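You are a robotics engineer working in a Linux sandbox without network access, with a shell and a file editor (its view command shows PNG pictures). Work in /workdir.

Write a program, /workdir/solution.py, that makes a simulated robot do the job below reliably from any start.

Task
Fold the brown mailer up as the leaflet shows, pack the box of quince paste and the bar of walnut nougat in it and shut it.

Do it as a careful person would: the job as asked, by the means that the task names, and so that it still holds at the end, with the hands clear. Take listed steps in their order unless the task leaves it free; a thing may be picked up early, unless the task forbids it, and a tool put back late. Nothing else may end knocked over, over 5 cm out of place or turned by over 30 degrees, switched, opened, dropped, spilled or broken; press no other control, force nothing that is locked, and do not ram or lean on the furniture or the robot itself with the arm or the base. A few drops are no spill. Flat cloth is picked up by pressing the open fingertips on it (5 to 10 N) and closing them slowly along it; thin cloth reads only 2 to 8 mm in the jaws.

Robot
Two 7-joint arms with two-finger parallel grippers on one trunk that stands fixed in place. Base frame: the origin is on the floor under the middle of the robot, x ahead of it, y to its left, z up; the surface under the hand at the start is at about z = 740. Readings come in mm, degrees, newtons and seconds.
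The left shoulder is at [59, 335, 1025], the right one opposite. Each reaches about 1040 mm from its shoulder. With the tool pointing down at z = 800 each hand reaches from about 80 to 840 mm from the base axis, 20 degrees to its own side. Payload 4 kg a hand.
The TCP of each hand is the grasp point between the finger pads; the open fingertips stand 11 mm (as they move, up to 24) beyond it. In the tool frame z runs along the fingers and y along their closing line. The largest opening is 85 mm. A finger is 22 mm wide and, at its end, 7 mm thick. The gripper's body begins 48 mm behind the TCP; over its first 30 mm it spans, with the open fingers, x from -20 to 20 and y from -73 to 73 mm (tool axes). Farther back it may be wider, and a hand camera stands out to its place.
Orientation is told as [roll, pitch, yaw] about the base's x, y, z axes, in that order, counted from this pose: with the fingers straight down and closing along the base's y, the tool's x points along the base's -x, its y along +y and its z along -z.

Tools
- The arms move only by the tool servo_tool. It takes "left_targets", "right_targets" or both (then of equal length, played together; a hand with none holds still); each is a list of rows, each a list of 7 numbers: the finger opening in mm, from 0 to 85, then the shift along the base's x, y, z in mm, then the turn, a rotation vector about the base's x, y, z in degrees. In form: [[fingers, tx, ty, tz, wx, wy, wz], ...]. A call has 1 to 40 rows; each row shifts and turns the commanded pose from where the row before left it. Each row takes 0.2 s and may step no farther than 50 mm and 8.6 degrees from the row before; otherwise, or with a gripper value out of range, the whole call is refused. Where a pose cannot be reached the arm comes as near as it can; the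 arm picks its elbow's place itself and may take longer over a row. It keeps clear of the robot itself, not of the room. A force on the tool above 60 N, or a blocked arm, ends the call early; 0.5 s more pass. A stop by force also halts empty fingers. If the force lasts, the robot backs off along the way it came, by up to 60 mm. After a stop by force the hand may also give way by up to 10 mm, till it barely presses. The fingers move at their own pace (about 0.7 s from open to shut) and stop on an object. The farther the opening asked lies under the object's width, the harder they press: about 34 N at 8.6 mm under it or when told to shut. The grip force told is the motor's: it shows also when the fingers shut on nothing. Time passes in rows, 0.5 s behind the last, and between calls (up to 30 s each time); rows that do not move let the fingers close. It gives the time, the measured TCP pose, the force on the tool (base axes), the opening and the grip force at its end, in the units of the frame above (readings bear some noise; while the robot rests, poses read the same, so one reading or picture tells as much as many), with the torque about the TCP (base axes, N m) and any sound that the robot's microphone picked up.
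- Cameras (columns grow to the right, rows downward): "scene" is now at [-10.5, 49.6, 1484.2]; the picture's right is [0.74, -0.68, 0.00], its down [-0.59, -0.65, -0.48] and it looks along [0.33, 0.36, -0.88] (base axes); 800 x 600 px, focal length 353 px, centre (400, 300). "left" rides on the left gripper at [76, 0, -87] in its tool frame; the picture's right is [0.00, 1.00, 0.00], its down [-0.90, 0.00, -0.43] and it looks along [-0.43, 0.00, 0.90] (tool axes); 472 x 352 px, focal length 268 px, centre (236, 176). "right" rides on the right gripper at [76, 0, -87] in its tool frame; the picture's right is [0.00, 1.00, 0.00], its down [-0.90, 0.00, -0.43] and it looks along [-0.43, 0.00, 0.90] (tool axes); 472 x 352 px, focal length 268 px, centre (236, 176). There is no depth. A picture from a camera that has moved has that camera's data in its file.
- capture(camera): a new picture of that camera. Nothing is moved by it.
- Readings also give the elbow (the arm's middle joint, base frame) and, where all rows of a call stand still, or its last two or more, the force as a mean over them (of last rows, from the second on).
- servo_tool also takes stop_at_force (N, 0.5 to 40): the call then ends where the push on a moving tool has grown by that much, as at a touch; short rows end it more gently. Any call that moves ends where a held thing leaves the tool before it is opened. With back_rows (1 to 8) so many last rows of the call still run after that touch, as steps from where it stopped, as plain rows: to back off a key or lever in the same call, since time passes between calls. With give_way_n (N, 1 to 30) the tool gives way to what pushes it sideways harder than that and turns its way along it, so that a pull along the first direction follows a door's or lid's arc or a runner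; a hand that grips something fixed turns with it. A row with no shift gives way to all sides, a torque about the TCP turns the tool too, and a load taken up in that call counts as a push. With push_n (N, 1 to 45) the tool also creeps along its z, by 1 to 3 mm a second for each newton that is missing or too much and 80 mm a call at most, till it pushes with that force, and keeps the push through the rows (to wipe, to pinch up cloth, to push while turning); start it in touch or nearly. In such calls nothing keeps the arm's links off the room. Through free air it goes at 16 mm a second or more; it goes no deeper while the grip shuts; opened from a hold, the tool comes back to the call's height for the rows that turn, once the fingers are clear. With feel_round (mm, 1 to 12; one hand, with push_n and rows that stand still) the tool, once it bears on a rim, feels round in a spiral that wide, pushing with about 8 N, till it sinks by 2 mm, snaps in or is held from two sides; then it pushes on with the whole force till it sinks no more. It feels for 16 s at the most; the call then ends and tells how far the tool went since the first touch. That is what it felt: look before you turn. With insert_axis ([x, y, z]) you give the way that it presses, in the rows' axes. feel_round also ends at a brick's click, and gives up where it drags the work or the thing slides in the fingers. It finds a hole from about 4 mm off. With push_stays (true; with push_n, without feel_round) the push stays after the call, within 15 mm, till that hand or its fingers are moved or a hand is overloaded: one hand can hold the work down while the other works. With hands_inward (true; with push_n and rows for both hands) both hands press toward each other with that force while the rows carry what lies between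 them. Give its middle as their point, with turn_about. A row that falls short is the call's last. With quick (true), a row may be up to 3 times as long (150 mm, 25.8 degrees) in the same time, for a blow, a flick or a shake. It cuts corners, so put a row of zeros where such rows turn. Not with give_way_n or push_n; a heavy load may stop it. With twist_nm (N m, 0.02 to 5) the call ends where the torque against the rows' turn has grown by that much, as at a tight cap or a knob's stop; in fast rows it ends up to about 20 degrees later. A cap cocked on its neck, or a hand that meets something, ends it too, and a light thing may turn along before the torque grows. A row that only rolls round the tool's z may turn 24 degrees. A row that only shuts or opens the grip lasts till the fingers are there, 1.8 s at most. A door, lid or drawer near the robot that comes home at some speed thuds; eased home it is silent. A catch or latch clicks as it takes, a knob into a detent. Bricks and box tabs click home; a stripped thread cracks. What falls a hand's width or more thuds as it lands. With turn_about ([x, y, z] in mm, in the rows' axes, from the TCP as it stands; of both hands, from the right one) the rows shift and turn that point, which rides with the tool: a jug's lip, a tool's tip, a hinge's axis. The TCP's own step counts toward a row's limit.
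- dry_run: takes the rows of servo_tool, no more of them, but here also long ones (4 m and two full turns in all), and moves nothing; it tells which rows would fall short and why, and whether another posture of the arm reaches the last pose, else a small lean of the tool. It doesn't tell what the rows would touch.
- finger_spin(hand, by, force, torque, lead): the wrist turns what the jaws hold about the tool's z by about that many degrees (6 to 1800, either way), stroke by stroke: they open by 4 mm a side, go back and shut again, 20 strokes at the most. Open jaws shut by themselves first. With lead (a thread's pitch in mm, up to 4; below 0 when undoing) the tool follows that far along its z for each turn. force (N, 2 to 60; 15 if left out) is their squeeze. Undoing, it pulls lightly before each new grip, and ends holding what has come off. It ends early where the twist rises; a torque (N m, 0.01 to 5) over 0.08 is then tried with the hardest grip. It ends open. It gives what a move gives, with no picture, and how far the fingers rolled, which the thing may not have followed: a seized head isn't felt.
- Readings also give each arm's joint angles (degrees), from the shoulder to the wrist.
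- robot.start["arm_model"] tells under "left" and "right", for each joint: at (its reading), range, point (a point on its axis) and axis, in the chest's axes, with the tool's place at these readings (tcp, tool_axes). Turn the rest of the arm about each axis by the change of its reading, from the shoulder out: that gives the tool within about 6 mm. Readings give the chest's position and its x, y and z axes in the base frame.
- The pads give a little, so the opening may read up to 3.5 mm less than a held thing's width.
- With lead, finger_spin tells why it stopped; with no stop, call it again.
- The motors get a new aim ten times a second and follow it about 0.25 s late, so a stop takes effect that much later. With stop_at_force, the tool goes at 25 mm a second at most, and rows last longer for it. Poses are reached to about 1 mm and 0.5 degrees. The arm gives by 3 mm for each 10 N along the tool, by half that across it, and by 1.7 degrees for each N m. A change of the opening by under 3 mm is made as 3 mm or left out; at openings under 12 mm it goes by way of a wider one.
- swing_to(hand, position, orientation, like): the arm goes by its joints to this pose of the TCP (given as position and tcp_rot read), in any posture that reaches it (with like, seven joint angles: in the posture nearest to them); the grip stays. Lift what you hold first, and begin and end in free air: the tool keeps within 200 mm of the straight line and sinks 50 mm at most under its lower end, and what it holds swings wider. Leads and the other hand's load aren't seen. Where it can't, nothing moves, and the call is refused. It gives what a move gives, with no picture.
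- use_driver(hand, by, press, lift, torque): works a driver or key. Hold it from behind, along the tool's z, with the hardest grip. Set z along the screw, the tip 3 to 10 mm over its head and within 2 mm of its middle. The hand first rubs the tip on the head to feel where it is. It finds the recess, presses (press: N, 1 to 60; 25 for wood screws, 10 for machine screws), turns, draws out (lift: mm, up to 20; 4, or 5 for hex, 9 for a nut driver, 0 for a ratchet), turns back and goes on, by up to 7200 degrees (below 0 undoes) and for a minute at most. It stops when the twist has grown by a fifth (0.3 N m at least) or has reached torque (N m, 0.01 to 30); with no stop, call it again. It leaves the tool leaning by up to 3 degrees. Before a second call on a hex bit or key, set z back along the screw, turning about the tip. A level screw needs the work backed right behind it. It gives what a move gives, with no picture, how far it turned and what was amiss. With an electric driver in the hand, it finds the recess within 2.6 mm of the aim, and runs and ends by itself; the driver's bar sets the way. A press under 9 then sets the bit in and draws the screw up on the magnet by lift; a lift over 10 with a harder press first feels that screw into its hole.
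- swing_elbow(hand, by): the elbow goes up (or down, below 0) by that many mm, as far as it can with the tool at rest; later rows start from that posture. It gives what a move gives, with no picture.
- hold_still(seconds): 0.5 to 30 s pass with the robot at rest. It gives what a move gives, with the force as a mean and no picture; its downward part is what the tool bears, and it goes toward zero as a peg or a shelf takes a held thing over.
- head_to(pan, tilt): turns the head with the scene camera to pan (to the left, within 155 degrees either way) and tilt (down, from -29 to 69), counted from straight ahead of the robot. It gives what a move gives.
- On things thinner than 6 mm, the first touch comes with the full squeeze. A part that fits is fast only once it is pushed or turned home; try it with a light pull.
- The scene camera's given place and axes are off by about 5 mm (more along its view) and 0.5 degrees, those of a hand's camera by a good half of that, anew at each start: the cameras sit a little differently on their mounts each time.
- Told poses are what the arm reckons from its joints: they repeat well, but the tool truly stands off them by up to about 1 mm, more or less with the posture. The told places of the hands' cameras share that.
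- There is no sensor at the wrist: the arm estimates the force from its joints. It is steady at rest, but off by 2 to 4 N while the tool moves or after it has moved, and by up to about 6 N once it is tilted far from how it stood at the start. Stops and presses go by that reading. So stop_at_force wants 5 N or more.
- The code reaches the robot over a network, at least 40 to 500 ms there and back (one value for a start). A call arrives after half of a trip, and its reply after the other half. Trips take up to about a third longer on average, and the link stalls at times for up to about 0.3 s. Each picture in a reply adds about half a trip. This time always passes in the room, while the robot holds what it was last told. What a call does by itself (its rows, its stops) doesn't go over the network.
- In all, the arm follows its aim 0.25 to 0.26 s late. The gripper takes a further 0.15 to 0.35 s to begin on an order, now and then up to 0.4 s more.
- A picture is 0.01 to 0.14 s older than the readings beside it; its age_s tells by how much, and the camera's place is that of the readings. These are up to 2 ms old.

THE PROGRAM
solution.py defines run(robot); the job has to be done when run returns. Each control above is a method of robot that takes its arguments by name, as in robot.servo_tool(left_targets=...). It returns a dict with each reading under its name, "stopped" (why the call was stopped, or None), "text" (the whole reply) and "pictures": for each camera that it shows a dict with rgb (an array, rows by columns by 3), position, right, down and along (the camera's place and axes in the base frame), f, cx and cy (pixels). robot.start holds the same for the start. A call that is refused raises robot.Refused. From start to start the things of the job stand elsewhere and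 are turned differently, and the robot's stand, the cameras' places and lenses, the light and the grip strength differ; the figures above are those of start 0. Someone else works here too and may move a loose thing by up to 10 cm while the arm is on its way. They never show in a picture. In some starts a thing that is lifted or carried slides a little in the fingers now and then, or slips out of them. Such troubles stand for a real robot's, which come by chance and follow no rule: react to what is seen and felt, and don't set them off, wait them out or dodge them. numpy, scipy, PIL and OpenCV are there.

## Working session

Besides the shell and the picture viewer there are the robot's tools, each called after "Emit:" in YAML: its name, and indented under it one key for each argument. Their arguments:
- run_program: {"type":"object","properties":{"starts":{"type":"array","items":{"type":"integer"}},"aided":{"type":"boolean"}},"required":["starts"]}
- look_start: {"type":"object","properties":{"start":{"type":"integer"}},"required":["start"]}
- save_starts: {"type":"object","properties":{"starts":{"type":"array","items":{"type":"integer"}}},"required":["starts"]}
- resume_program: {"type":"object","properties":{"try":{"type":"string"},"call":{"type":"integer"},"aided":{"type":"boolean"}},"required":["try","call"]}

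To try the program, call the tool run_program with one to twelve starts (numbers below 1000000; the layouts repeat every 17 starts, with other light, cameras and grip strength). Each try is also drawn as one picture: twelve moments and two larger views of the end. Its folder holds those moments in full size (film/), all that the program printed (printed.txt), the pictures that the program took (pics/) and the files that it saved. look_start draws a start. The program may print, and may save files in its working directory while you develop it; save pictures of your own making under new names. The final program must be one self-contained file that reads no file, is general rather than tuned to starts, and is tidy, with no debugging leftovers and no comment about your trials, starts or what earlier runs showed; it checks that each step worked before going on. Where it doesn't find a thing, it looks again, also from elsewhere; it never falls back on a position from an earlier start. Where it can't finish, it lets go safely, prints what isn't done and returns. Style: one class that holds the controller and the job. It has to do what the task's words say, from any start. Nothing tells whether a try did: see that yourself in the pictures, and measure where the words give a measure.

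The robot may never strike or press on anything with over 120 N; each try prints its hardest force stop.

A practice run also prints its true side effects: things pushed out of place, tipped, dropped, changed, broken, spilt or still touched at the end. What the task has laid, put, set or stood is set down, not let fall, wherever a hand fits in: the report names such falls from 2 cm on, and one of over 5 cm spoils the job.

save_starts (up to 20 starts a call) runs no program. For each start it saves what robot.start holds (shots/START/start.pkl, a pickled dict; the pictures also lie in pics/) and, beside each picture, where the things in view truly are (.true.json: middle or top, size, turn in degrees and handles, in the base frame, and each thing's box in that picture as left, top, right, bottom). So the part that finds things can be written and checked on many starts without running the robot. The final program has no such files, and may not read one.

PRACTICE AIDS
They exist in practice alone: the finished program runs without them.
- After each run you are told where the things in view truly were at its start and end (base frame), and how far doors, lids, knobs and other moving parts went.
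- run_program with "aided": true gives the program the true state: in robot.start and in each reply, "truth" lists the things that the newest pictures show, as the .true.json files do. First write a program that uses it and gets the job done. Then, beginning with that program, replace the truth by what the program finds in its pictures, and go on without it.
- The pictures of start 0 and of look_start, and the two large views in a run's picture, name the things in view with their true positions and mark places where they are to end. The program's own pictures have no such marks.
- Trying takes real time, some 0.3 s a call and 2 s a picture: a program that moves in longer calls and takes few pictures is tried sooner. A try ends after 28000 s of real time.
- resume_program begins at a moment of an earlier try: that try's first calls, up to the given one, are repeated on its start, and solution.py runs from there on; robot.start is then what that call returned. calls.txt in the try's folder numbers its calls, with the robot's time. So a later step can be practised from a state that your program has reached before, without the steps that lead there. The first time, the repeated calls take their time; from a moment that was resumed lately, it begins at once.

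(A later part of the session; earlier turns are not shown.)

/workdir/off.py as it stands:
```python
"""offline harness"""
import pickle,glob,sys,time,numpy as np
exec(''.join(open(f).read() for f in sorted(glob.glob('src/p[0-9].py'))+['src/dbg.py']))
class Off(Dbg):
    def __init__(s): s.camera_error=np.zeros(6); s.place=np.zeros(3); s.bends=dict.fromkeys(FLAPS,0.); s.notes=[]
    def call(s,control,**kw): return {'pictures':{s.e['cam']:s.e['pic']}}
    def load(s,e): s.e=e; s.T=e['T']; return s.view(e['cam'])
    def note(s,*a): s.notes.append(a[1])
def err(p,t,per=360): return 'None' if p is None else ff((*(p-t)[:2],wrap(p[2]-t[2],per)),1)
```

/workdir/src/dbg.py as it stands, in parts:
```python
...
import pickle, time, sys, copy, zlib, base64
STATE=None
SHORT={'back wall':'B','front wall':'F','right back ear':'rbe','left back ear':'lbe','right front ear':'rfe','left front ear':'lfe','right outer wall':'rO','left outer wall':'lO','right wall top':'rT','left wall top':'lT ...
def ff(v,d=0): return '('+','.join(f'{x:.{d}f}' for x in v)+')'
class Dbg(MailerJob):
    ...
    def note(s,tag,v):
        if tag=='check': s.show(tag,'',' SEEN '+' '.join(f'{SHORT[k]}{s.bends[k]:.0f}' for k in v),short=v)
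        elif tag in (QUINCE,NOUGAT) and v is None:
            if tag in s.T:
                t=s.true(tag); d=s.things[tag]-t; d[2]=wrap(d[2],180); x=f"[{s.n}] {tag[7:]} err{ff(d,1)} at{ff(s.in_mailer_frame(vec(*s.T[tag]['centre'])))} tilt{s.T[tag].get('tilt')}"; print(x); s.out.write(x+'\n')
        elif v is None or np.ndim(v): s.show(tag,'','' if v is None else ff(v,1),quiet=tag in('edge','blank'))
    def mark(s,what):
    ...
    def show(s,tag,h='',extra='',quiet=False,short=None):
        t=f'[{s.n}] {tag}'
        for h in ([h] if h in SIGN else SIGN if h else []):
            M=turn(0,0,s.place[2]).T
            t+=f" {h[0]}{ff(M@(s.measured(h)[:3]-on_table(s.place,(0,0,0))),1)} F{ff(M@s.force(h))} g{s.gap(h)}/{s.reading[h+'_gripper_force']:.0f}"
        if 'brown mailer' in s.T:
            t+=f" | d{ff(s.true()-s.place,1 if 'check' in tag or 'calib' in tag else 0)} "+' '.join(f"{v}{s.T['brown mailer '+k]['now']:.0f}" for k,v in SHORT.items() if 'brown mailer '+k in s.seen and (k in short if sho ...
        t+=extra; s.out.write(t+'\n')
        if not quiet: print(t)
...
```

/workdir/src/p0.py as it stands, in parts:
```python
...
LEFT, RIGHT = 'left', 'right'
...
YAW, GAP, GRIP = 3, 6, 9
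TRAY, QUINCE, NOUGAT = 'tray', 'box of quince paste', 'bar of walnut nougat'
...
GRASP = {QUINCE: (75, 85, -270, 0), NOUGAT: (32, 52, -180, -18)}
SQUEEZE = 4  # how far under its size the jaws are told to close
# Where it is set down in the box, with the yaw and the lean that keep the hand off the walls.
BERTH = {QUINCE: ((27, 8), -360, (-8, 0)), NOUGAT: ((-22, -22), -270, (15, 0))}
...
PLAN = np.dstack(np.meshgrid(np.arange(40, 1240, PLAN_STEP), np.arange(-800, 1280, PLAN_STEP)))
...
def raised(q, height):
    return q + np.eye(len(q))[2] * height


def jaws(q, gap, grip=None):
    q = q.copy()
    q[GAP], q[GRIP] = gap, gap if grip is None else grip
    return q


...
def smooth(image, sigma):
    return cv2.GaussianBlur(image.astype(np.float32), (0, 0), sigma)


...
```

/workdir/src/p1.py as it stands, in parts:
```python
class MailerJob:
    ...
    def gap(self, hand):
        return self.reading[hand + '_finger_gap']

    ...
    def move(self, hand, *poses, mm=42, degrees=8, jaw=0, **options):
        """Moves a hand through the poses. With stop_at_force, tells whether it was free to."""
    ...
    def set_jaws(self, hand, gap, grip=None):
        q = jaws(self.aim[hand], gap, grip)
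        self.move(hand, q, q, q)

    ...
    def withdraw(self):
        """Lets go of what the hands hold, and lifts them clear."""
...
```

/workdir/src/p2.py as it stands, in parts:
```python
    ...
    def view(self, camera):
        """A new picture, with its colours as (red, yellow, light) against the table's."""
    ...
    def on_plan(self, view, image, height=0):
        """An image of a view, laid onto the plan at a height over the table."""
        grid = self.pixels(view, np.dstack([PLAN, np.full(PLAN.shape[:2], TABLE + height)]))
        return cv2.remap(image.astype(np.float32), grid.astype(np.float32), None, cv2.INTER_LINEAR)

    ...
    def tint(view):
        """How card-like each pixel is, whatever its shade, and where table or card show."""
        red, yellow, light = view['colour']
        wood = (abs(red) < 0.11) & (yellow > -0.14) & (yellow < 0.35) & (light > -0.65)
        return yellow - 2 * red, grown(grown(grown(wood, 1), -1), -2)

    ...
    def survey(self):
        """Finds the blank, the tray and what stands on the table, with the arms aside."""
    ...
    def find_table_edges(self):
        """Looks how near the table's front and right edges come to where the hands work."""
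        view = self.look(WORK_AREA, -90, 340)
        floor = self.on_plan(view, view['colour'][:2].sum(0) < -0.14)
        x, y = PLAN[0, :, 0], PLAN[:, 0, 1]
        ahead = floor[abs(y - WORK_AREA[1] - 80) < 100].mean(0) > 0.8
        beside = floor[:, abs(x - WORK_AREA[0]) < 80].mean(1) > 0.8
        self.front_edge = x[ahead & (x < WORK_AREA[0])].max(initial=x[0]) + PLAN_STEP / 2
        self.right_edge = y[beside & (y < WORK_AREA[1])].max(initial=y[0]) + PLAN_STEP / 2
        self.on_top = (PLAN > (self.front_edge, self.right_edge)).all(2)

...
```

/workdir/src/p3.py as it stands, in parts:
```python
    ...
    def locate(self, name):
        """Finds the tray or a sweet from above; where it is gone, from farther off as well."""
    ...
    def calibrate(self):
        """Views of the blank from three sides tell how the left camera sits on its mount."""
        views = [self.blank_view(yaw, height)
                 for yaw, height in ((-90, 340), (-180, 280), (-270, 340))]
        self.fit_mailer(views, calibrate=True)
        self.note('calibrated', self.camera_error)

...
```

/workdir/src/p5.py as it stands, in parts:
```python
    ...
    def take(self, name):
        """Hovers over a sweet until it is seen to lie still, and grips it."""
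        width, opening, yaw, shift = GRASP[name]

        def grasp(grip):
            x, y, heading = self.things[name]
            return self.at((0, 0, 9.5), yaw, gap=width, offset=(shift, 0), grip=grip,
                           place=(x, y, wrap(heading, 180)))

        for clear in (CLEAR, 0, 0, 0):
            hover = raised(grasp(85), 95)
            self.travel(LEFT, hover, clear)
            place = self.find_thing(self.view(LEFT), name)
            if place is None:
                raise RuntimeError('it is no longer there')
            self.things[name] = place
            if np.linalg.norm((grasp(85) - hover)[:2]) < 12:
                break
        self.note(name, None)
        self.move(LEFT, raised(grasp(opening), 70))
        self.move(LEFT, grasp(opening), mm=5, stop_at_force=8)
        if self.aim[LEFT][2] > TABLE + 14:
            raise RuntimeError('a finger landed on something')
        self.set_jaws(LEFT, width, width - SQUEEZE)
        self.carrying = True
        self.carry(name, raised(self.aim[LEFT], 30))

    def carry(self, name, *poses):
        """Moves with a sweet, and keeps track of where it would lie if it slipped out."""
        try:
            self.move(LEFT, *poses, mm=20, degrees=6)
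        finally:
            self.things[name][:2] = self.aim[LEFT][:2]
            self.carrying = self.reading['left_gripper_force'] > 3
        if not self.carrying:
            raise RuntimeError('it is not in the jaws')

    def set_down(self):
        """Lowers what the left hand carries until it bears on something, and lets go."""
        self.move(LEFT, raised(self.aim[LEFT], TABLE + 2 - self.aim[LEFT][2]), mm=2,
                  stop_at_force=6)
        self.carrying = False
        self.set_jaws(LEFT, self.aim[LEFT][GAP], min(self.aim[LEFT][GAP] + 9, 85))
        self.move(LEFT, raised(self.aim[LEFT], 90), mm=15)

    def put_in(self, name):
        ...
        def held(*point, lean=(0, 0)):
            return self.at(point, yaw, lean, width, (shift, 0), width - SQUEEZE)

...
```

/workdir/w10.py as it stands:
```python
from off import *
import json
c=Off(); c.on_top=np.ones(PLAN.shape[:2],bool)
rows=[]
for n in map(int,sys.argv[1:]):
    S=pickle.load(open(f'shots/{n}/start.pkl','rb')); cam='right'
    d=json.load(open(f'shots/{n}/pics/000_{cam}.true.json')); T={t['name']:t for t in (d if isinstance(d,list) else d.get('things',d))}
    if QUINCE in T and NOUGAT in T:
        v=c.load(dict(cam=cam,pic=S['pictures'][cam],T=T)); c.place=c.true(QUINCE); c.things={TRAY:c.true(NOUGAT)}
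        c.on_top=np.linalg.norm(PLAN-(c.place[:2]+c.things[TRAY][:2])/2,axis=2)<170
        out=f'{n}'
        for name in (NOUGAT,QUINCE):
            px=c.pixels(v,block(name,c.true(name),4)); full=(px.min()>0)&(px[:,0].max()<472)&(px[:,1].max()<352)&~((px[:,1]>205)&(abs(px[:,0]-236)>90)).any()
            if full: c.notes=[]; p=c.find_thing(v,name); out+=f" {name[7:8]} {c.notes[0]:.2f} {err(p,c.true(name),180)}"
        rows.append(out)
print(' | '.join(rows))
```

```bash
cd /workdir && python w10.py $(seq 100 119); ./mk g1
```

```text
100 w 0.93 (-1.7,-1.8,-0.2) | 101 | 102 w 0.96 (-0.4,4.5,0.2) | 103 w 0.89 (2.8,0.6,-0.5) q 0.72 (2.9,1.1,-1.9) | 104 | 105 | 106 w 0.91 (1.3,-1.4,0.0) | 107 w 0.81 (11.1,-29.5,3.5) q 0.72 (1.0,4.5,-1.2) | 108 q 0.71 (-0.7,4.3,-1.2) | 109 q 0.72 (-1.1,5.3,-0.9) | 110 | 111 w 0.92 (1.7,2.7,-1.2) q 0.74 (3.0,3.4,-0.2) | 112 q 0.74 (1.6,2.7,-0.0) | 113 q 0.75 (-2.4,3.1,-0.8) | 114 w 0.93 (-2.9,-3.6,0.2) q 0.72 (-3.6,-3.4,0.1) | 115 w 0.92 (5.4,4.7,0.2) | 116 w 0.93 (-0.2,-1.6,0.3) q 0.72 (2.5,-0.8,1.5) | 117 w 0.92 (0.3,1.6,-0.3) | 118 w 0.90 (8.6,-0.9,0.0) | 119 w 0.94 (0.7,4.0,-0.0)
```

Emit:
run_program:
  starts: [4]
  aided: true

```text
start 4: the program ran to its end; ended at 94 s after 36 calls; force stops 0; side effects: gift quince broken; gift nougat broken; picture: runs/087_start4/film.png
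truly, at the start (base frame, mm): brown mailer middle [404.0, 585.0, 741.0], turned -81.0 degrees; box of quince paste middle [480.0, 243.0, 753.0], turned -135.0 degrees; brown mailer inside top [408.0, 585.0, 743.0], turned -81.0 degrees; bar of walnut nougat middle [402.0, 147.0, 753.0], turned -124.0 degrees; brown mailer right outer wall middle [424.0, 460.0, 741.0], turned to -0.0 degrees (shut 90.0, open 0.0); brown mailer right wall top middle [430.0, 425.0, 741.0], turned to 0.0 degrees (shut 90.0, open 0.0); brown mailer right inner wall middle [435.0, 390.0, 741.0], turned to 0.0 degrees (shut 90.0, open 0.0); brown mailer right back ear middle [509.0, 485.0, 741.0], turned to 0.0 degrees (shut 90.0, open 0.0); brown mailer right front ear middle [336.0, 457.0, 741.0], turned to -0.0 degrees (shut 90.0, open 0.0); brown mailer back wall middle [492.0, 599.0, 741.0], turned to -0.0 degrees (shut 90.0, open 0.0); brown mailer front wall middle [317.0, 571.0, 741.0], turned to 0.0 degrees (shut 90.0, open 0.0); brown mailer right lid wing middle [595.0, 508.0, 741.0], turned to 0.0 degrees (shut 90.0, open 0.0); walnut sweets tray middle [437.0, 190.0, 746.0], turned 141.0 degrees; brown mailer lid middle [578.0, 613.0, 741.0], turned to -0.0 degrees (shut 90.0, open 0.0); brown mailer left outer wall middle [384.0, 709.0, 741.0], turned to -0.0 degrees (shut 90.0, open 0.0); brown mailer left back ear middle [472.0, 712.0, 741.0], turned to 0.0 degrees (shut 90.0, open 0.0)
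truly, at the end (base frame, mm): brown mailer middle [404.0, 585.0, 741.0], turned -81.0 degrees; box of quince paste middle [481.0, 245.0, 753.0], turned -134.0 degrees; brown mailer inside top [408.0, 585.0, 743.0], turned -81.0 degrees; bar of walnut nougat middle [400.0, 148.0, 753.0], turned -124.0 degrees; walnut sweets tray middle [437.0, 190.0, 746.0], turned 141.0 degrees; brown mailer right inner wall middle [435.0, 390.0, 741.0], turned to 0.0 degrees (shut 90.0, open 0.0); brown mailer right wall top middle [430.0, 425.0, 741.0], turned to 0.0 degrees (shut 90.0, open 0.0); brown mailer right outer wall middle [424.0, 460.0, 741.0], turned to -0.0 degrees (shut 90.0, open 0.0); brown mailer right front ear middle [336.0, 457.0, 741.0], turned to -0.0 degrees (shut 90.0, open 0.0)
truly, parts that move: brown mailer right outer wall turns from 90 (shut) to 0 (open) degrees: -0 at the start, -0 to -0 on the way, -0 at the end; brown mailer right wall top turns from 90 (shut) to 0 (open) degrees: 0 at the start, 0 to 0 on the way, 0 at the end; brown mailer right inner wall turns from 90 (shut) to 0 (open) degrees: 0 at the start, 0 to 0 on the way, 0 at the end; brown mailer right back ear turns from 90 (shut) to 0 (open) degrees: 0 at the start, 0 to 0 on the way, 0 at the end; brown mailer right front ear turns from 90 (shut) to 0 (open) degrees: -0 at the start, -0 to -0 on the way, -0 at the end; brown mailer back wall turns from 90 (shut) to 0 (open) degrees: -0 at the start, -0 to -0 on the way, -0 at the end; brown mailer front wall turns from 90 (shut) to 0 (open) degrees: 0 at the start, 0 to 0 on the way, 0 at the end; brown mailer right lid wing turns from 90 (shut) to 0 (open) degrees: 0 at the start, 0 to 0 on the way, 0 at the end
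edges 242.0 -798.0
[14] quince paste err(-0.7,3.7,0.8) at(12,-356,13) tilt0
[18] held l(12.2,-352.2,40.4) F(2,0,-0) g58.8/23 | d(-10,-9,0) 
[26] walnut nougat err(-4.1,-3.2,0.2) at(-79,-440,13) tilt0
[30] held l(-83.4,-442.3,40.1) F(0,1,0) g22.5/40 | d(-10,-9,0)
```

```bash
cd /workdir && cat > w11.py <<'E'
from off import *
c=Off()
for run,i in (('087',1),('084_start1',6),('084_start45',7),('074_start37',-3),('074_start25',-3),('074_start22',-3)):
    e=pickle.load(open(glob.glob(f'runs/{run}*/log.pkl')[0],'rb'))[i]; v=c.load(e)
    x, y = PLAN[0, :, 0], PLAN[:, 0, 1]
    col=np.array([c.on_plan(v,p) for p in v['colour']])
    prof=np.median(col[:,:,abs(x-450)<80],2)
    print(run,e['n'],' '.join(f'{yy}:{ff(prof[:,np.argmin(abs(y-yy))],2)}' for yy in (-160,-120,-100,-60,-20)))
E
python w11.py
cat > ex/g2.py <<'E'
SQUEEZE=1
def job(c):
    c.survey(); c.find_table_edges(); c.calibrate()
    c.carry=lambda *a:None
    for name in (QUINCE,NOUGAT):
        c.locate(name); c.take(name); w,o=GRASP[name][:2]; out=''
        for k in (2,2,3,2,4,2,5,2,6,2,8,2):
            c.set_jaws('left',w,o); c.set_jaws('left',w,w-k); c.call('hold_still',seconds=2); out+=f" {k}:{c.gap('left')}/{c.reading['left_gripper_force']}"
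        print(out); c.set_down()
    c.withdraw()
E
./mk g2
```

```text
087 9 -160:(-0.08,-0.06,-0.21) -120:(-0.08,-0.06,-0.26) -100:(-0.08,-0.06,-0.25) -60:(-0.01,-0.03,0.02) -20:(-0.01,-0.01,-0.00)
084_start1 44 -160:(-0.10,-0.11,-0.55) -120:(-0.11,-0.12,-0.52) -100:(-0.10,-0.11,-0.48) -60:(-0.01,-0.02,0.00) -20:(0.01,0.01,-0.01)
084_start45 42 -160:(0.00,0.00,0.00) -120:(0.00,0.00,0.00) -100:(-0.10,-0.12,-0.44) -60:(0.00,0.00,-0.04) -20:(0.00,0.00,-0.05)
074_start37 14 -160:(0.00,0.00,0.00) -120:(0.00,0.00,0.00) -100:(0.00,0.00,0.00) -60:(0.00,0.00,0.00) -20:(0.00,0.00,0.00)
074_start25 14 -160:(0.00,0.00,0.00) -120:(0.00,0.00,0.00) -100:(0.00,0.00,0.00) -60:(0.00,0.00,0.00) -20:(0.00,0.00,0.00)
074_start22 14 -160:(0.10,0.04,-0.07) -120:(0.01,-0.02,-0.04) -100:(0.01,-0.01,-0.03) -60:(-0.02,-0.03,-0.03) -20:(-0.05,-0.06,-0.34)
```

Emit:
run_program:
  starts: [4]
  aided: true

```text
start 4: the program crashed; ended at 65 s after 28 calls; force stops 0; side effects: none; picture: runs/088_start4/film.png
truly, at the start (base frame, mm): brown mailer middle [404.0, 585.0, 741.0], turned -81.0 degrees; box of quince paste middle [480.0, 243.0, 753.0], turned -135.0 degrees; brown mailer inside top [408.0, 585.0, 743.0], turned -81.0 degrees; bar of walnut nougat middle [402.0, 147.0, 753.0], turned -124.0 degrees; brown mailer right outer wall middle [424.0, 460.0, 741.0], turned to -0.0 degrees (shut 90.0, open 0.0); brown mailer right wall top middle [430.0, 425.0, 741.0], turned to 0.0 degrees (shut 90.0, open 0.0); brown mailer right inner wall middle [435.0, 390.0, 741.0], turned to 0.0 degrees (shut 90.0, open 0.0); brown mailer right back ear middle [509.0, 485.0, 741.0], turned to 0.0 degrees (shut 90.0, open 0.0); brown mailer right front ear middle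 [336.0, 457.0, 741.0], turned to -0.0 degrees (shut 90.0, open 0.0); brown mailer back wall middle [492.0, 599.0, 741.0], turned to -0.0 degrees (shut 90.0, open 0.0); brown mailer front wall middle [317.0, 571.0, 741.0], turned to 0.0 degrees (shut 90.0, open 0.0); brown mailer right lid wing middle [595.0, 508.0, 741.0], turned to 0.0 degrees (shut 90.0, open 0.0); walnut sweets tray middle [437.0, 190.0, 746.0], turned 141.0 degrees; brown mailer lid middle [578.0, 613.0, 741.0], turned to -0.0 degrees (shut 90.0, open 0.0); brown mailer left outer wall middle [384.0, 709.0, 741.0], turned to -0.0 degrees (shut 90.0, open 0.0); brown mailer left back ear middle [472.0, 712.0, 741.0], turned to 0.0 degrees (shut 90.0, open 0.0)
truly, at the end (base frame, mm): brown mailer middle [404.0, 585.0, 741.0], turned -81.0 degrees; box of quince paste middle [481.0, 244.0, 753.0], turned -135.0 degrees; brown mailer inside top [408.0, 585.0, 743.0], turned -81.0 degrees; bar of walnut nougat middle [402.0, 147.0, 753.0], turned -124.0 degrees; walnut sweets tray middle [437.0, 190.0, 746.0], turned 141.0 degrees; brown mailer right inner wall middle [435.0, 390.0, 741.0], turned to 0.0 degrees (shut 90.0, open 0.0); brown mailer right wall top middle [430.0, 425.0, 741.0], turned to 0.0 degrees (shut 90.0, open 0.0); brown mailer right outer wall middle [424.0, 460.0, 741.0], turned to -0.0 degrees (shut 90.0, open 0.0); brown mailer right back ear middle [509.0, 485.0, 741.0], turned to 0.0 degrees (shut 90.0, open 0.0); brown mailer right front ear middle [336.0, 457.0, 741.0], turned to -0.0 degrees (shut 90.0, open 0.0); brown mailer right lid wing middle [595.0, 508.0, 741.0], turned to 0.0 degrees (shut 90.0, open 0.0); brown mailer back wall middle [492.0, 599.0, 741.0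], turned to -0.0 degrees (shut 90.0, open 0.0); brown mailer front wall middle [317.0, 571.0, 741.0], turned to 0.0 degrees (shut 90.0, open 0.0); brown mailer lid middle [578.0, 613.0, 741.0], turned to -0.0 degrees (shut 90.0, open 0.0); brown mailer tuck flap middle [661.0, 626.0, 741.0], turned to -0.0 degrees (shut 90.0, open 0.0)
truly, parts that move: brown mailer right outer wall turns from 90 (shut) to 0 (open) degrees: -0 at the start, -0 to -0 on the way, -0 at the end; brown mailer right wall top turns from 90 (shut) to 0 (open) degrees: 0 at the start, 0 to 0 on the way, 0 at the end; brown mailer right inner wall turns from 90 (shut) to 0 (open) degrees: 0 at the start, 0 to 0 on the way, 0 at the end; brown mailer right back ear turns from 90 (shut) to 0 (open) degrees: 0 at the start, 0 to 0 on the way, 0 at the end; brown mailer right front ear turns from 90 (shut) to 0 (open) degrees: -0 at the start, -0 to -0 on the way, -0 at the end; brown mailer back wall turns from 90 (shut) to 0 (open) degrees: -0 at the start, -0 to -0 on the way, -0 at the end; brown mailer front wall turns from 90 (shut) to 0 (open) degrees: 0 at the start, 0 to 0 on the way, 0 at the end; brown mailer right lid wing turns from 90 (shut) to 0 (open) degrees: 0 at the start, 0 to 0 on the way, 0 at the end
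[18] calibrated | d(-0.4,0.7,-0.3) (1.9,-3.9,-0.8,-0.3,0.0,-0.0)
[23] quince paste err(-0.1,0.1,0.2) at(19,-349,13) tilt0
[28] job:1411 l(20.1,-348.4,9.4) F(1,0,1) g73.5/0 | d(-0,1,-0)  !!stopped in row 3 (left hand): the held thing left the tool; the commanded pose is now the 
GAVE UP stopped in row 3 (left hand): the held thing left the tool; the commanded pose is now the measured one
Traceback (most recent call last):
  File "solution.py", line 1403, in run
    finally: pickle.dump(c.log,open('log.pkl','wb')); pickle.dump(c.state,open('state.pkl','wb'))
                                                      ~~~~~~~~~~~^^^^^^^^^^^^^^^^^^^^^^^^^^^^^^^^
AttributeError: Can't get local object 'job.<locals>.<lambda>'
```

```bash
cd /workdir && python - <<'E'
p=open('src/p2.py').read()
p=p.replace("floor = self.on_plan(view, view['colour'][:2].sum(0) < -0.14)","red, yellow, light = view['colour']\n        floor = self.on_plan(view, smooth(red + yellow + light / 5, 1) < -0.09)")
p=p.replace("< 100].mean(0) > 0.8","< 100].mean(0) > 0.75").replace("< 80].mean(1) > 0.8","< 80].mean(1) > 0.75")
open('src/p2.py','w').write(p)
E
cat > ex/g2.py <<'E'
SQUEEZE=1
def nothing(*a): pass
def job(c):
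    c.survey(); c.find_table_edges(); print(c.front_edge,c.right_edge); c.calibrate()
    c.carry=nothing
    for name in (QUINCE,NOUGAT):
        c.locate(name); c.take(name); c.carrying=False; w,o=GRASP[name][:2]; out=''
        for k in (2,2,2.5,3,2,4,2,5,2,6,2,8,2):
            c.set_jaws('left',w,o); n=c.n; c.set_jaws('left',w,w-k); out+=f" {k}:{c.gap('left')}/{c.reading['left_gripper_force']}{'*'*(c.n-n-1)}"; c.call('hold_still',seconds=2); out+=f">{c.gap('left')}/{c.reading['left_gripper_force']}"
        print(out); c.set_down()
    c.withdraw()
E
./mk g2
```

```text
(no output)
```

Emit:
run_program:
  starts: [4]
  aided: true

```text
start 4: the program crashed; ended at 250 s after 123 calls; force stops 0; side effects: gift quince broken; gift nougat broken; picture: runs/089_start4/film.png
truly, at the start (base frame, mm): brown mailer middle [404.0, 585.0, 741.0], turned -81.0 degrees; box of quince paste middle [480.0, 243.0, 753.0], turned -135.0 degrees; brown mailer inside top [408.0, 585.0, 743.0], turned -81.0 degrees; bar of walnut nougat middle [402.0, 147.0, 753.0], turned -124.0 degrees; brown mailer right outer wall middle [424.0, 460.0, 741.0], turned to -0.0 degrees (shut 90.0, open 0.0); brown mailer right wall top middle [430.0, 425.0, 741.0], turned to 0.0 degrees (shut 90.0, open 0.0); brown mailer right inner wall middle [435.0, 390.0, 741.0], turned to 0.0 degrees (shut 90.0, open 0.0); brown mailer right back ear middle [509.0, 485.0, 741.0], turned to 0.0 degrees (shut 90.0, open 0.0); brown mailer right front ear middle [336.0, 457.0, 741.0], turned to -0.0 degrees (shut 90.0, open 0.0); brown mailer back wall middle [492.0, 599.0, 741.0], turned to -0.0 degrees (shut 90.0, open 0.0); brown mailer front wall middle [317.0, 571.0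, 741.0], turned to 0.0 degrees (shut 90.0, open 0.0); brown mailer right lid wing middle [595.0, 508.0, 741.0], turned to 0.0 degrees (shut 90.0, open 0.0); walnut sweets tray middle [437.0, 190.0, 746.0], turned 141.0 degrees; brown mailer lid middle [578.0, 613.0, 741.0], turned to -0.0 degrees (shut 90.0, open 0.0); brown mailer left outer wall middle [384.0, 709.0, 741.0], turned to -0.0 degrees (shut 90.0, open 0.0); brown mailer left back ear middle [472.0, 712.0, 741.0], turned to 0.0 degrees (shut 90.0, open 0.0)
truly, at the end (base frame, mm): brown mailer middle [404.0, 585.0, 741.0], turned -81.0 degrees; box of quince paste middle [482.0, 244.0, 753.0], turned -134.0 degrees; brown mailer inside top [408.0, 585.0, 743.0], turned -81.0 degrees; bar of walnut nougat middle [402.0, 148.0, 753.0], turned -124.0 degrees; walnut sweets tray middle [439.0, 192.0, 746.0], turned 141.0 degrees; brown mailer right inner wall middle [435.0, 390.0, 741.0], turned to 0.0 degrees (shut 90.0, open 0.0); brown mailer right wall top middle [430.0, 425.0, 741.0], turned to 0.0 degrees (shut 90.0, open 0.0); brown mailer right outer wall middle [424.0, 460.0, 741.0], turned to -0.0 degrees (shut 90.0, open 0.0); brown mailer right front ear middle [336.0, 457.0, 741.0], turned to -0.0 degrees (shut 90.0, open 0.0); brown mailer right back ear middle [509.0, 485.0, 741.0], turned to 0.0 degrees (shut 90.0, open 0.0)
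truly, parts that move: brown mailer right outer wall turns from 90 (shut) to 0 (open) degrees: -0 at the start, -0 to -0 on the way, -0 at the end; brown mailer right wall top turns from 90 (shut) to 0 (open) degrees: 0 at the start, 0 to 0 on the way, 0 at the end; brown mailer right inner wall turns from 90 (shut) to 0 (open) degrees: 0 at the start, 0 to 0 on the way, 0 at the end; brown mailer right back ear turns from 90 (shut) to 0 (open) degrees: 0 at the start, 0 to 0 on the way, 0 at the end; brown mailer right front ear turns from 90 (shut) to 0 (open) degrees: -0 at the start, -0 to -0 on the way, -0 at the end; brown mailer back wall turns from 90 (shut) to 0 (open) degrees: -0 at the start, -0 to -0 on the way, -0 at the end; brown mailer front wall turns from 90 (shut) to 0 (open) degrees: 0 at the start, 0 to 0 on the way, 0 at the end; brown mailer right lid wing turns from 90 (shut) to 0 (open) degrees: 0 at the start, 0 to 0 on the way, 0 at the end
250.0 -74.0
[18] calibrated | d(-0.5,1.0,-0.4) (1.4,-4.0,-0.6,-0.3,0.1,-0.0)
[23] quince paste err(0.0,0.4,0.6) at(19,-349,13) tilt0
 2:73.3/0.1*>73.3/0.0 2:73.3/0.2>73.3/0.2 2.5:72.5/0.1>72.5/0.0 3:72.5/0.1>72.5/0.0 2:73.3/0.1>73.3/0.1 4:71.6/0.1>71.6/0.3 2:73.3/0.1>73.3/0.0 5:70.8/2.1>70.8/2.1 2:73.3/0.1>73.3/0.2 6:68.9/0.0*>68.9/0.0 2:72.9/0.2>72.9/0.1 8:67.6/2.0>67.6/2.2 2:73.3/0.0>73.3/0.0
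[74] walnut nougat err(-1.1,-1.2,0.2) at(-73,-430,13) tilt0
 2:31.5/6.1>31.5/6.1 2:29.6/0.0*>29.6/0.1 2.5:29.6/0.1>29.6/0.1 3:29.2/1.6>29.2/1.8 2:30.0/0.0>30.0/0.1 4:27.9/0.1*>27.9/0.1 2:30.0/0.1>30.0/0.1 5:27.3/0.1>27.3/0.1 2:30.0/0.0>30.0/0.1 6:26.9/2.4>26.9/3.0 2:30.0/0.0>30.0/0.1 8:26.5/14.3>26.5/14.0 2:30.0/0.1>30.0/0.1
Traceback (most recent call last):
  File "solution.py", line 1404, in run
    finally: pickle.dump(c.log,open('log.pkl','wb')); pickle.dump(c.state,open('state.pkl','wb'))
                                                      ~~~~~~~~~~~^^^^^^^^^^^^^^^^^^^^^^^^^^^^^^^^
_pickle.PicklingError: Can't pickle <function nothing at 0x7fd83a77b1a0>: import of module '<run_path>' failed
```

```bash
cd /workdir && grep -h "take\|job:" runs/088*/moves.txt | cut -c1-110; grep -h "take\|job:" runs/089*/moves.txt | cut -c1-100 | awk -F'[][]' '($2>=26 && $2<=33) || ($2>=75 && $2<=90)'; python - <<'E'
import pickle
L=pickle.load(open('/workdir/runs/089_start4/log.pkl','rb'))
print(L[-1]['T']['box of quince paste']); print(L[0]['T']['box of quince paste'])
E
cat runs/089*/calls.txt | sed -n 26,34p
```

```text
[22] take:1103 l(20.6,-348.7,103.7) F(1,0,1) g85.3/0 | d(-0,1,-0) 
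[24] take:1111 l(19.4,-349.3,79.4) F(-0,-0,2) g85.3/0 | d(-0,1,-0) 
[25] take:1112 l(20.4,-348.6,9.7) F(1,1,3) g85.3/0 | d(-0,1,-0) 
[26] take:1115 l(20.5,-348.3,9.9) F(1,1,2) g74.8/2 | d(-0,1,-0) 
[27] job:1411 l(20.4,-348.3,9.9) F(-0,1,1) g85.3/0 | d(-0,1,-0) 
[28] job:1411 l(20.1,-348.4,9.4) F(1,0,1) g73.5/0 | d(-0,1,-0)  !!stopped in row 3 (left hand): the held thing
[26] take:1116 l(19.5,-348.7,10.2) F(1,-1,2) g74.8/2 | d(-0,1,-0) 
[27] job:1413 l(19.7,-348.6,9.7) F(0,-1,1) g85.3/0 | d(-0,1,-0) 
[29] job:1413 l(18.8,-348.8,9.5) F(0,-0,-0) g73.3/0 | d(-0,1,-0) 
[29] job:1413 l(18.8,-348.8,9.5) F(0,-0,-0) g73.3/0 | d(-0,1,-0) 
[31] job:1413 l(18.8,-348.8,9.4) F(0,0,-0) g85.3/0 | d(-0,1,-0) 
[32] job:1413 l(18.8,-348.8,9.4) F(0,0,-0) g73.3/0 | d(-0,1,-0) 
[75] take:1112 l(-73.6,-431.2,79.5) F(0,1,0) g52.5/0 | d(-0,1,-0) 
[76] take:1113 l(-73.0,-431.2,9.8) F(2,-0,2) g52.5/0 | d(-0,1,-0) 
[77] take:1116 l(-73.3,-431.0,9.8) F(1,-0,2) g31.9/1 | d(-0,1,-0) 
[78] job:1413 l(-73.3,-431.0,9.8) F(1,-0,1) g51.7/0 | d(-0,1,-0) 
[79] job:1413 l(-73.3,-431.0,9.8) F(1,-0,2) g31.5/6 | d(-0,1,-0) 
[81] job:1413 l(-73.3,-431.0,9.8) F(2,-0,1) g52.1/0 | d(-0,1,-0) 
[83] job:1413 l(-74.3,-431.3,9.8) F(1,0,1) g29.6/0 | d(-0,1,-0) 
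[83] job:1413 l(-74.3,-431.3,9.8) F(1,0,1) g29.6/0 | d(-0,1,-0) 
[85] job:1413 l(-74.2,-430.8,9.5) F(0,1,2) g51.7/0 | d(-0,1,-0) 
[86] job:1413 l(-74.2,-430.8,9.5) F(0,1,2) g29.6/0 | d(-0,1,-0) 
[88] job:1413 l(-74.2,-430.8,9.5) F(0,1,2) g51.7/0 | d(-0,1,-0) 
[89] job:1413 l(-74.2,-430.8,9.5) F(0,1,2) g29.2/2 | d(-0,1,-0) 
{'name': 'box of quince paste', 'centre': [482.0, 244.0, 753.0], 'size': [75.0, 50.0, 19.0], 'yaw': -134.0, 'tilt': 0, 'foot_top_z': [744.0, 763.0]}
{'name': 'box of quince paste', 'centre': [480.0, 243.0, 753.0], 'size': [75.0, 50.0, 19.0], 'yaw': -135.0, 'tilt': 0, 'foot_top_z': [744.0, 763.0]}
26 61.6 s servo_tool
27 63.3 s servo_tool
28 65.2 s servo_tool
29 66.5 s servo_tool
30 69.1 s hold_still
31 70.7 s servo_tool
32 72.3 s servo_tool
33 74.9 s hold_still
34 76.5 s servo_tool
```

```bash
cd /workdir && cat > ex/g2.py <<'E'
SQUEEZE=-4
Dbg.carry=lambda *a:None
def job(c):
    c.survey(); c.find_table_edges(); print(c.front_edge,c.right_edge); c.calibrate()
    for name in (QUINCE,NOUGAT):
        c.locate(name); c.take(name); c.carrying=False; w,o=GRASP[name][:2]; out=''; q=c.aim['left']
        for k in (0,.5,1,1.5,1.5,2,2,2.5,2.5,3,3.5,4,4.5,5,1.5):
            n=c.n; c.move('left',jaws(q,w,w-k+3.6),jaws(q,w,w-k+3.6),jaws(q,w,w-k),jaws(q,w,w-k)); out+=f" {k}:{c.gap('left')}/{c.reading['left_gripper_force']}{'*'*(c.n-n-1)}"
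        print(out); c.set_down()
    c.withdraw()
E
./mk g2
```

```text
(no output)
```

Emit:
run_program:
  starts: [4]
  aided: true

```text
start 4: the program ran to its end; ended at 147 s after 73 calls; force stops 0; side effects: gift nougat broken; picture: runs/090_start4/film.png
truly, at the start (base frame, mm): brown mailer middle [404.0, 585.0, 741.0], turned -81.0 degrees; box of quince paste middle [480.0, 243.0, 753.0], turned -135.0 degrees; brown mailer inside top [408.0, 585.0, 743.0], turned -81.0 degrees; bar of walnut nougat middle [402.0, 147.0, 753.0], turned -124.0 degrees; brown mailer right outer wall middle [424.0, 460.0, 741.0], turned to -0.0 degrees (shut 90.0, open 0.0); brown mailer right wall top middle [430.0, 425.0, 741.0], turned to 0.0 degrees (shut 90.0, open 0.0); brown mailer right inner wall middle [435.0, 390.0, 741.0], turned to 0.0 degrees (shut 90.0, open 0.0); brown mailer right back ear middle [509.0, 485.0, 741.0], turned to 0.0 degrees (shut 90.0, open 0.0); brown mailer right front ear middle [336.0, 457.0, 741.0], turned to -0.0 degrees (shut 90.0, open 0.0); brown mailer back wall middle [492.0, 599.0, 741.0], turned to -0.0 degrees (shut 90.0, open 0.0); brown mailer front wall middle [317.0, 571.0, 741.0], turned to 0.0 degrees (shut 90.0, open 0.0); brown mailer right lid wing middle [595.0, 508.0, 741.0], turned to 0.0 degrees (shut 90.0, open 0.0); walnut sweets tray middle [437.0, 190.0, 746.0], turned 141.0 degrees; brown mailer lid middle [578.0, 613.0, 741.0], turned to -0.0 degrees (shut 90.0, open 0.0); brown mailer left outer wall middle [384.0, 709.0, 741.0], turned to -0.0 degrees (shut 90.0, open 0.0); brown mailer left back ear middle [472.0, 712.0, 741.0], turned to 0.0 degrees (shut 90.0, open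 0.0)
truly, at the end (base frame, mm): brown mailer middle [404.0, 585.0, 741.0], turned -81.0 degrees; box of quince paste middle [481.0, 244.0, 753.0], turned -134.0 degrees; brown mailer inside top [408.0, 585.0, 743.0], turned -81.0 degrees; bar of walnut nougat middle [403.0, 148.0, 753.0], turned -124.0 degrees; walnut sweets tray middle [439.0, 192.0, 746.0], turned 141.0 degrees; brown mailer right inner wall middle [435.0, 390.0, 741.0], turned to 0.0 degrees (shut 90.0, open 0.0); brown mailer right wall top middle [430.0, 425.0, 741.0], turned to 0.0 degrees (shut 90.0, open 0.0); brown mailer right outer wall middle [424.0, 460.0, 741.0], turned to -0.0 degrees (shut 90.0, open 0.0); brown mailer right front ear middle [336.0, 457.0, 741.0], turned to -0.0 degrees (shut 90.0, open 0.0); brown mailer right back ear middle [509.0, 485.0, 741.0], turned to 0.0 degrees (shut 90.0, open 0.0)
truly, parts that move: brown mailer right outer wall turns from 90 (shut) to 0 (open) degrees: -0 at the start, -0 to -0 on the way, -0 at the end; brown mailer right wall top turns from 90 (shut) to 0 (open) degrees: 0 at the start, 0 to 0 on the way, 0 at the end; brown mailer right inner wall turns from 90 (shut) to 0 (open) degrees: 0 at the start, 0 to 0 on the way, 0 at the end; brown mailer right back ear turns from 90 (shut) to 0 (open) degrees: 0 at the start, 0 to 0 on the way, 0 at the end; brown mailer right front ear turns from 90 (shut) to 0 (open) degrees: -0 at the start, -0 to -0 on the way, -0 at the end; brown mailer back wall turns from 90 (shut) to 0 (open) degrees: -0 at the start, -0 to -0 on the way, -0 at the end; brown mailer front wall turns from 90 (shut) to 0 (open) degrees: 0 at the start, 0 to 0 on the way, 0 at the end; brown mailer right lid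 wing turns from 90 (shut) to 0 (open) degrees: 0 at the start, 0 to 0 on the way, 0 at the end
250.0 -74.0
[18] calibrated | d(-0.4,1.0,-0.5) (1.0,-3.8,-0.7,-0.3,0.2,-0.2)
[23] quince paste err(0.9,-0.3,0.7) at(18,-349,13) tilt0
 0:75.2/0.2 0.5:75.2/0.4 1:74.8/1.6 1.5:74.3/2.9 1.5:74.8/2.1 2:73.5/0.1* 2:73.5/0.0 2.5:72.9/0.0 2.5:73.3/0.2 3:72.5/0.0 3.5:71.6/0.0 4:71.6/0.1 4.5:70.8/1.3 5:70.3/3.1 1.5:73.5/0.1
[49] walnut nougat err(-1.0,-1.0,0.4) at(-74,-430,13) tilt0
 0:32.3/0.1 0.5:31.9/0.8 1:31.5/3.2 1.5:27.5/27.2 1.5:30.9/0.1 2:30.0/0.0 2:30.0/0.2 2.5:30.0/0.1 2.5:30.0/0.1 3:28.8/0.2 3.5:28.8/0.1 4:28.8/1.7 4.5:28.3/2.9 5:27.3/0.0* 1.5:30.0/0.0
```

```bash
cd /workdir && python - <<'E'
p=open('src/p5.py').read()
p=p.replace("""        self.set_jaws(LEFT, width, width - SQUEEZE)
        self.carrying = True
        self.carry(name, raised(self.aim[LEFT], 30))
""","""        for squeeze in np.arange(0.9, 6, 0.3):  # a firm grip would dent it
            self.set_jaws(LEFT, width, width - squeeze)
            self.note('squeeze', (squeeze, self.gap(LEFT), self.reading['left_gripper_force']))
            if self.reading['left_gripper_force'] > 1.4:
                break
            self.set_jaws(LEFT, width, width + 5)
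        else:
            raise RuntimeError('it is not between the jaws')
        self.carrying = True
        self.carry(name, raised(self.aim[LEFT], 30))
""")
p=p.replace("(shift, 0), width - SQUEEZE)","(shift, 0), self.aim[LEFT][GRIP])")
old=p[p.index("    def carry(self"):p.index("    def set_down")]
new='''    def carry(self, name, *poses):
        """Moves with a sweet, and keeps track of where it would lie if it slipped out."""
        try:
            self.move(LEFT, *poses, mm=20, degrees=6)
        finally:
            self.things[name][:2] = self.aim[LEFT][:2]
        if self.reading['left_gripper_force'] < 0.5:
            raise RuntimeError('it is no longer in the jaws')

'''
p=p.replace(old,new)
open('src/p5.py','w').write(p)
p=open('src/p0.py').read()
p=p.replace("SQUEEZE = 4  # how far under its size the jaws are told to close\n","")
open('src/p0.py','w').write(p)
p=open('src/dbg.py').read()
p=p.replace("quiet=tag in('edge','blank')","quiet=tag in('edge','blank','squeeze')").replace("{s.reading[h+'_gripper_force']:.0f}","{s.reading[h+'_gripper_force']:.1f}")
open('src/dbg.py','w').write(p)
E
cat > ex/g2.py <<'E'
def job(c):
    c.survey(); c.find_table_edges(); print(c.front_edge,c.right_edge); c.calibrate()
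    for name in (QUINCE,NOUGAT):
        c.locate(name)
        for i in range(3):
            c.take(name); q=c.aim['left']; q2=raised(q,50)+np.eye(10)[3]*60+np.eye(10)[0]*60
            c.carry(name,q2); c.call('capture',camera='scene'); t=c.T[name]; print(c.gap('left'),c.reading['left_gripper_force'],t['tilt'],t['centre'][2]-c.aim['left'][2]); c.carry(name,q); c.set_down()
    c.withdraw()
E
./mk g2
```

```text
(no output)
```

Emit:
run_program:
  starts: [4,1]
  aided: true

```text
start 4: the program ran to its end; ended at 211 s after 103 calls; force stops 0; side effects: none; picture: runs/091_start4/film.png
truly, at the start (base frame, mm): brown mailer middle [404.0, 585.0, 741.0], turned -81.0 degrees; box of quince paste middle [480.0, 243.0, 753.0], turned -135.0 degrees; brown mailer inside top [408.0, 585.0, 743.0], turned -81.0 degrees; bar of walnut nougat middle [402.0, 147.0, 753.0], turned -124.0 degrees; brown mailer right outer wall middle [424.0, 460.0, 741.0], turned to -0.0 degrees (shut 90.0, open 0.0); brown mailer right wall top middle [430.0, 425.0, 741.0], turned to 0.0 degrees (shut 90.0, open 0.0); brown mailer right inner wall middle [435.0, 390.0, 741.0], turned to 0.0 degrees (shut 90.0, open 0.0); brown mailer right back ear middle [509.0, 485.0, 741.0], turned to 0.0 degrees (shut 90.0, open 0.0); brown mailer right front ear middle [336.0, 457.0, 741.0], turned to -0.0 degrees (shut 90.0, open 0.0); brown mailer back wall middle [492.0, 599.0, 741.0], turned to -0.0 degrees (shut 90.0, open 0.0); brown mailer front wall middle [317.0, 571.0, 741.0], turned to 0.0 degrees (shut 90.0, open 0.0); brown mailer right lid wing middle [595.0, 508.0, 741.0], turned to 0.0 degrees (shut 90.0, open 0.0); walnut sweets tray middle [437.0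, 190.0, 746.0], turned 141.0 degrees; brown mailer lid middle [578.0, 613.0, 741.0], turned to -0.0 degrees (shut 90.0, open 0.0); brown mailer left outer wall middle [384.0, 709.0, 741.0], turned to -0.0 degrees (shut 90.0, open 0.0); brown mailer left back ear middle [472.0, 712.0, 741.0], turned to 0.0 degrees (shut 90.0, open 0.0)
truly, at the end (base frame, mm): brown mailer middle [404.0, 585.0, 741.0], turned -81.0 degrees; box of quince paste middle [484.0, 247.0, 753.0], turned -132.0 degrees; brown mailer inside top [408.0, 585.0, 743.0], turned -81.0 degrees; bar of walnut nougat middle [406.0, 149.0, 753.0], turned -124.0 degrees; walnut sweets tray middle [441.0, 195.0, 746.0], turned 141.0 degrees; brown mailer right inner wall middle [435.0, 390.0, 741.0], turned to 0.0 degrees (shut 90.0, open 0.0); brown mailer right wall top middle [430.0, 425.0, 741.0], turned to 0.0 degrees (shut 90.0, open 0.0); brown mailer right outer wall middle [424.0, 460.0, 741.0], turned to -0.0 degrees (shut 90.0, open 0.0); brown mailer right front ear middle [336.0, 457.0, 741.0], turned to -0.0 degrees (shut 90.0, open 0.0); brown mailer right back ear middle [509.0, 485.0, 741.0], turned to 0.0 degrees (shut 90.0, open 0.0)
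truly, parts that move: brown mailer right outer wall turns from 90 (shut) to 0 (open) degrees: -0 at the start, -0 to -0 on the way, -0 at the end; brown mailer right wall top turns from 90 (shut) to 0 (open) degrees: 0 at the start, 0 to 0 on the way, 0 at the end; brown mailer right inner wall turns from 90 (shut) to 0 (open) degrees: 0 at the start, 0 to 0 on the way, 0 at the end; brown mailer right back ear turns from 90 (shut) to 0 (open) degrees: 0 at the start, 0 to 0 on the way, 0 at the end; brown mailer right front ear turns from 90 (shut) to 0 (open) degrees: -0 at the start, -0 to -0 on the way, -0 at the end; brown mailer back wall turns from 90 (shut) to 0 (open) degrees: -0 at the start, -0 to -0 on the way, -0 at the end; brown mailer front wall turns from 90 (shut) to 0 (open) degrees: 0 at the start, 0 to 0 on the way, 0 at the end; brown mailer right lid wing turns from 90 (shut) to 0 (open) degrees: 0 at the start, 0 to 0 on the way, 0 at the end
250.0 -74.0
[18] calibrated | d(-0.5,0.7,-0.2) (2.1,-3.6,-0.8,-0.3,-0.0,0.1)
[23] quince paste err(-0.1,0.1,0.6) at(20,-349,13) tilt0
74.3 1.1 0 3.5
[35] quince paste err(-0.1,-1.1,1.7) at(23,-345,13) tilt0
73.9 6.1 0 3.5
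[47] quince paste err(-0.6,-0.0,-0.1) at(24,-347,13) tilt0
74.3 2.1 0 3.5
[63] walnut nougat err(-0.9,-2.1,-0.2) at(-69,-428,13) tilt0
31.5 3.6 0 4.5
[77] walnut nougat err(-0.3,-1.8,-0.1) at(-69,-429,13) tilt0
31.5 2.3 0 3.5
[89] walnut nougat err(-1.1,-1.6,-0.2) at(-68,-429,13) tilt0
31.5 3.3 0 4.5

start 1: the program ran to its end; ended at 244 s after 113 calls; force stops 0; side effects: none; picture: runs/091_start1/film.png
truly, at the start (base frame, mm): brown mailer middle [425.0, 613.0, 741.0], turned -60.0 degrees; box of quince paste middle [432.0, 239.0, 753.0], turned -55.0 degrees; brown mailer inside top [428.0, 615.0, 743.0], turned -60.0 degrees; bar of walnut nougat middle [512.0, 144.0, 753.0], turned -44.0 degrees; walnut sweets tray middle [476.0, 187.0, 746.0], turned -139.0 degrees; brown mailer front wall middle [348.0, 569.0, 741.0], turned to 0.0 degrees (shut 90.0, open 0.0); brown mailer back wall middle [502.0, 657.0, 741.0], turned to -0.0 degrees (shut 90.0, open 0.0); brown mailer right outer wall middle [487.0, 503.0, 741.0], turned to -0.0 degrees (shut 90.0, open 0.0); brown mailer right front ear middle [406.0, 469.0, 741.0], turned to -0.0 degrees (shut 90.0, open 0.0); brown mailer left outer wall middle [362.0, 722.0, 741.0], turned to -0.0 degrees (shut 90.0, open 0.0); brown mailer right back ear middle [558.0, 556.0, 741.0], turned to 0.0 degrees (shut 90.0, open 0.0); brown mailer right wall top middle [505.0, 472.0, 741.0], turned to 0.0 degrees (shut 90.0, open 0.0); brown mailer left front ear middle [291.0, 669.0, 741.0], turned to -0.0 degrees (shut 90.0, open 0.0); brown mailer left back ear middle [444.0, 756.0, 741.0], turned to 0.0 degrees (shut 90.0, open 0.0); brown mailer left wall top middle [344.0, 753.0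, 741.0], turned to 0.0 degrees (shut 90.0, open 0.0); brown mailer right inner wall middle [523.0, 442.0, 741.0], turned to 0.0 degrees (shut 90.0, open 0.0)
truly, at the end (base frame, mm): brown mailer middle [425.0, 613.0, 741.0], turned -60.0 degrees; box of quince paste middle [433.0, 238.0, 753.0], turned -54.0 degrees; brown mailer inside top [428.0, 615.0, 743.0], turned -60.0 degrees; bar of walnut nougat middle [511.0, 148.0, 753.0], turned -43.0 degrees; walnut sweets tray middle [474.0, 189.0, 746.0], turned -140.0 degrees; brown mailer right inner wall middle [523.0, 442.0, 741.0], turned to 0.0 degrees (shut 90.0, open 0.0); brown mailer right wall top middle [505.0, 472.0, 741.0], turned to 0.0 degrees (shut 90.0, open 0.0)
truly, parts that move: brown mailer front wall turns from 90 (shut) to 0 (open) degrees: 0 at the start, 0 to 0 on the way, 0 at the end; brown mailer back wall turns from 90 (shut) to 0 (open) degrees: -0 at the start, -0 to -0 on the way, -0 at the end; brown mailer right outer wall turns from 90 (shut) to 0 (open) degrees: -0 at the start, -0 to -0 on the way, -0 at the end; brown mailer right front ear turns from 90 (shut) to 0 (open) degrees: -0 at the start, -0 to -0 on the way, -0 at the end; brown mailer left outer wall turns from 90 (shut) to 0 (open) degrees: -0 at the start, -0 to -0 on the way, -0 at the end; brown mailer right back ear turns from 90 (shut) to 0 (open) degrees: 0 at the start, 0 to 0 on the way, 0 at the end; brown mailer right wall top turns from 90 (shut) to 0 (open) degrees: 0 at the start, 0 to 0 on the way, 0 at the end; brown mailer left front ear turns from 90 (shut) to 0 (open) degrees: -0 at the start, -0 to -0 on the way, -0 at the end
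250.0 -66.0
[19] calibrated | d(-0.5,0.7,-0.3) (2.1,0.2,0.3,-0.3,0.3,-0.2)
[25] quince paste err(0.7,-0.9,-0.4) at(-183,-326,13) tilt0
74.4 1.5 0 3.5
[39] quince paste err(0.4,-0.2,0.8) at(-182,-327,13) tilt0
75.2 1.0 0 4.5
[51] quince paste err(2.1,-0.1,-0.6) at(-182,-325,13) tilt0
74.8 1.7 0 4.5
[71] walnut nougat err(0.9,0.4,1.2) at(-161,-446,13) tilt0
32.0 1.8 0 3.5
[87] walnut nougat err(1.2,0.2,1.0) at(-162,-444,13) tilt0
32.0 1.6 0 3.5
[101] walnut nougat err(1.4,0.1,0.2) at(-162,-444,13) tilt0
32.0 1.2 0 3.5
```

```bash
cd /workdir && for d in runs/091*; do grep squeeze $d/moves.txt | sed 's/.*) (/(/' | tr '\n' ' '; echo; done
```

```text
(0.9,74.8,0.6) (1.2,74.8,1.5) (0.9,75.2,1.6) (0.9,74.8,0.3) (1.2,74.8,1.4) (1.5,74.8,1.9) (0.9,32.0,1.2) (1.2,32.0,1.4) (1.5,32.0,2.1) (0.9,32.0,1.4) (1.2,32.0,2.2) (0.9,32.0,1.6) 
(0.9,74.8,1.7) (0.9,73.9,6.4) (0.9,74.8,0.6) (1.2,74.3,2.5) (0.9,31.9,1.3) (1.2,31.5,2.8) (0.9,31.5,2.5) (0.9,31.9,1.1) (1.2,31.5,2.6) 
```

```bash
cd /workdir && sed -i "s/if tag=='check': s.show(tag,'',' SEEN '+' '.join(f'{SHORT\[k\]}{s.bends\[k\]:.0f}' for k in v),short=v)/if tag=='check': s.show(tag,'',' SEEN '+' '.join(f'{SHORT[k]}{s.bends[k]:.0f}' for k in v),short=v,quiet=QUIET)/; s/^STATE=None/STATE=None; QUIET=False/" src/dbg.py && ./mk all
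```

```text
(no output)
```

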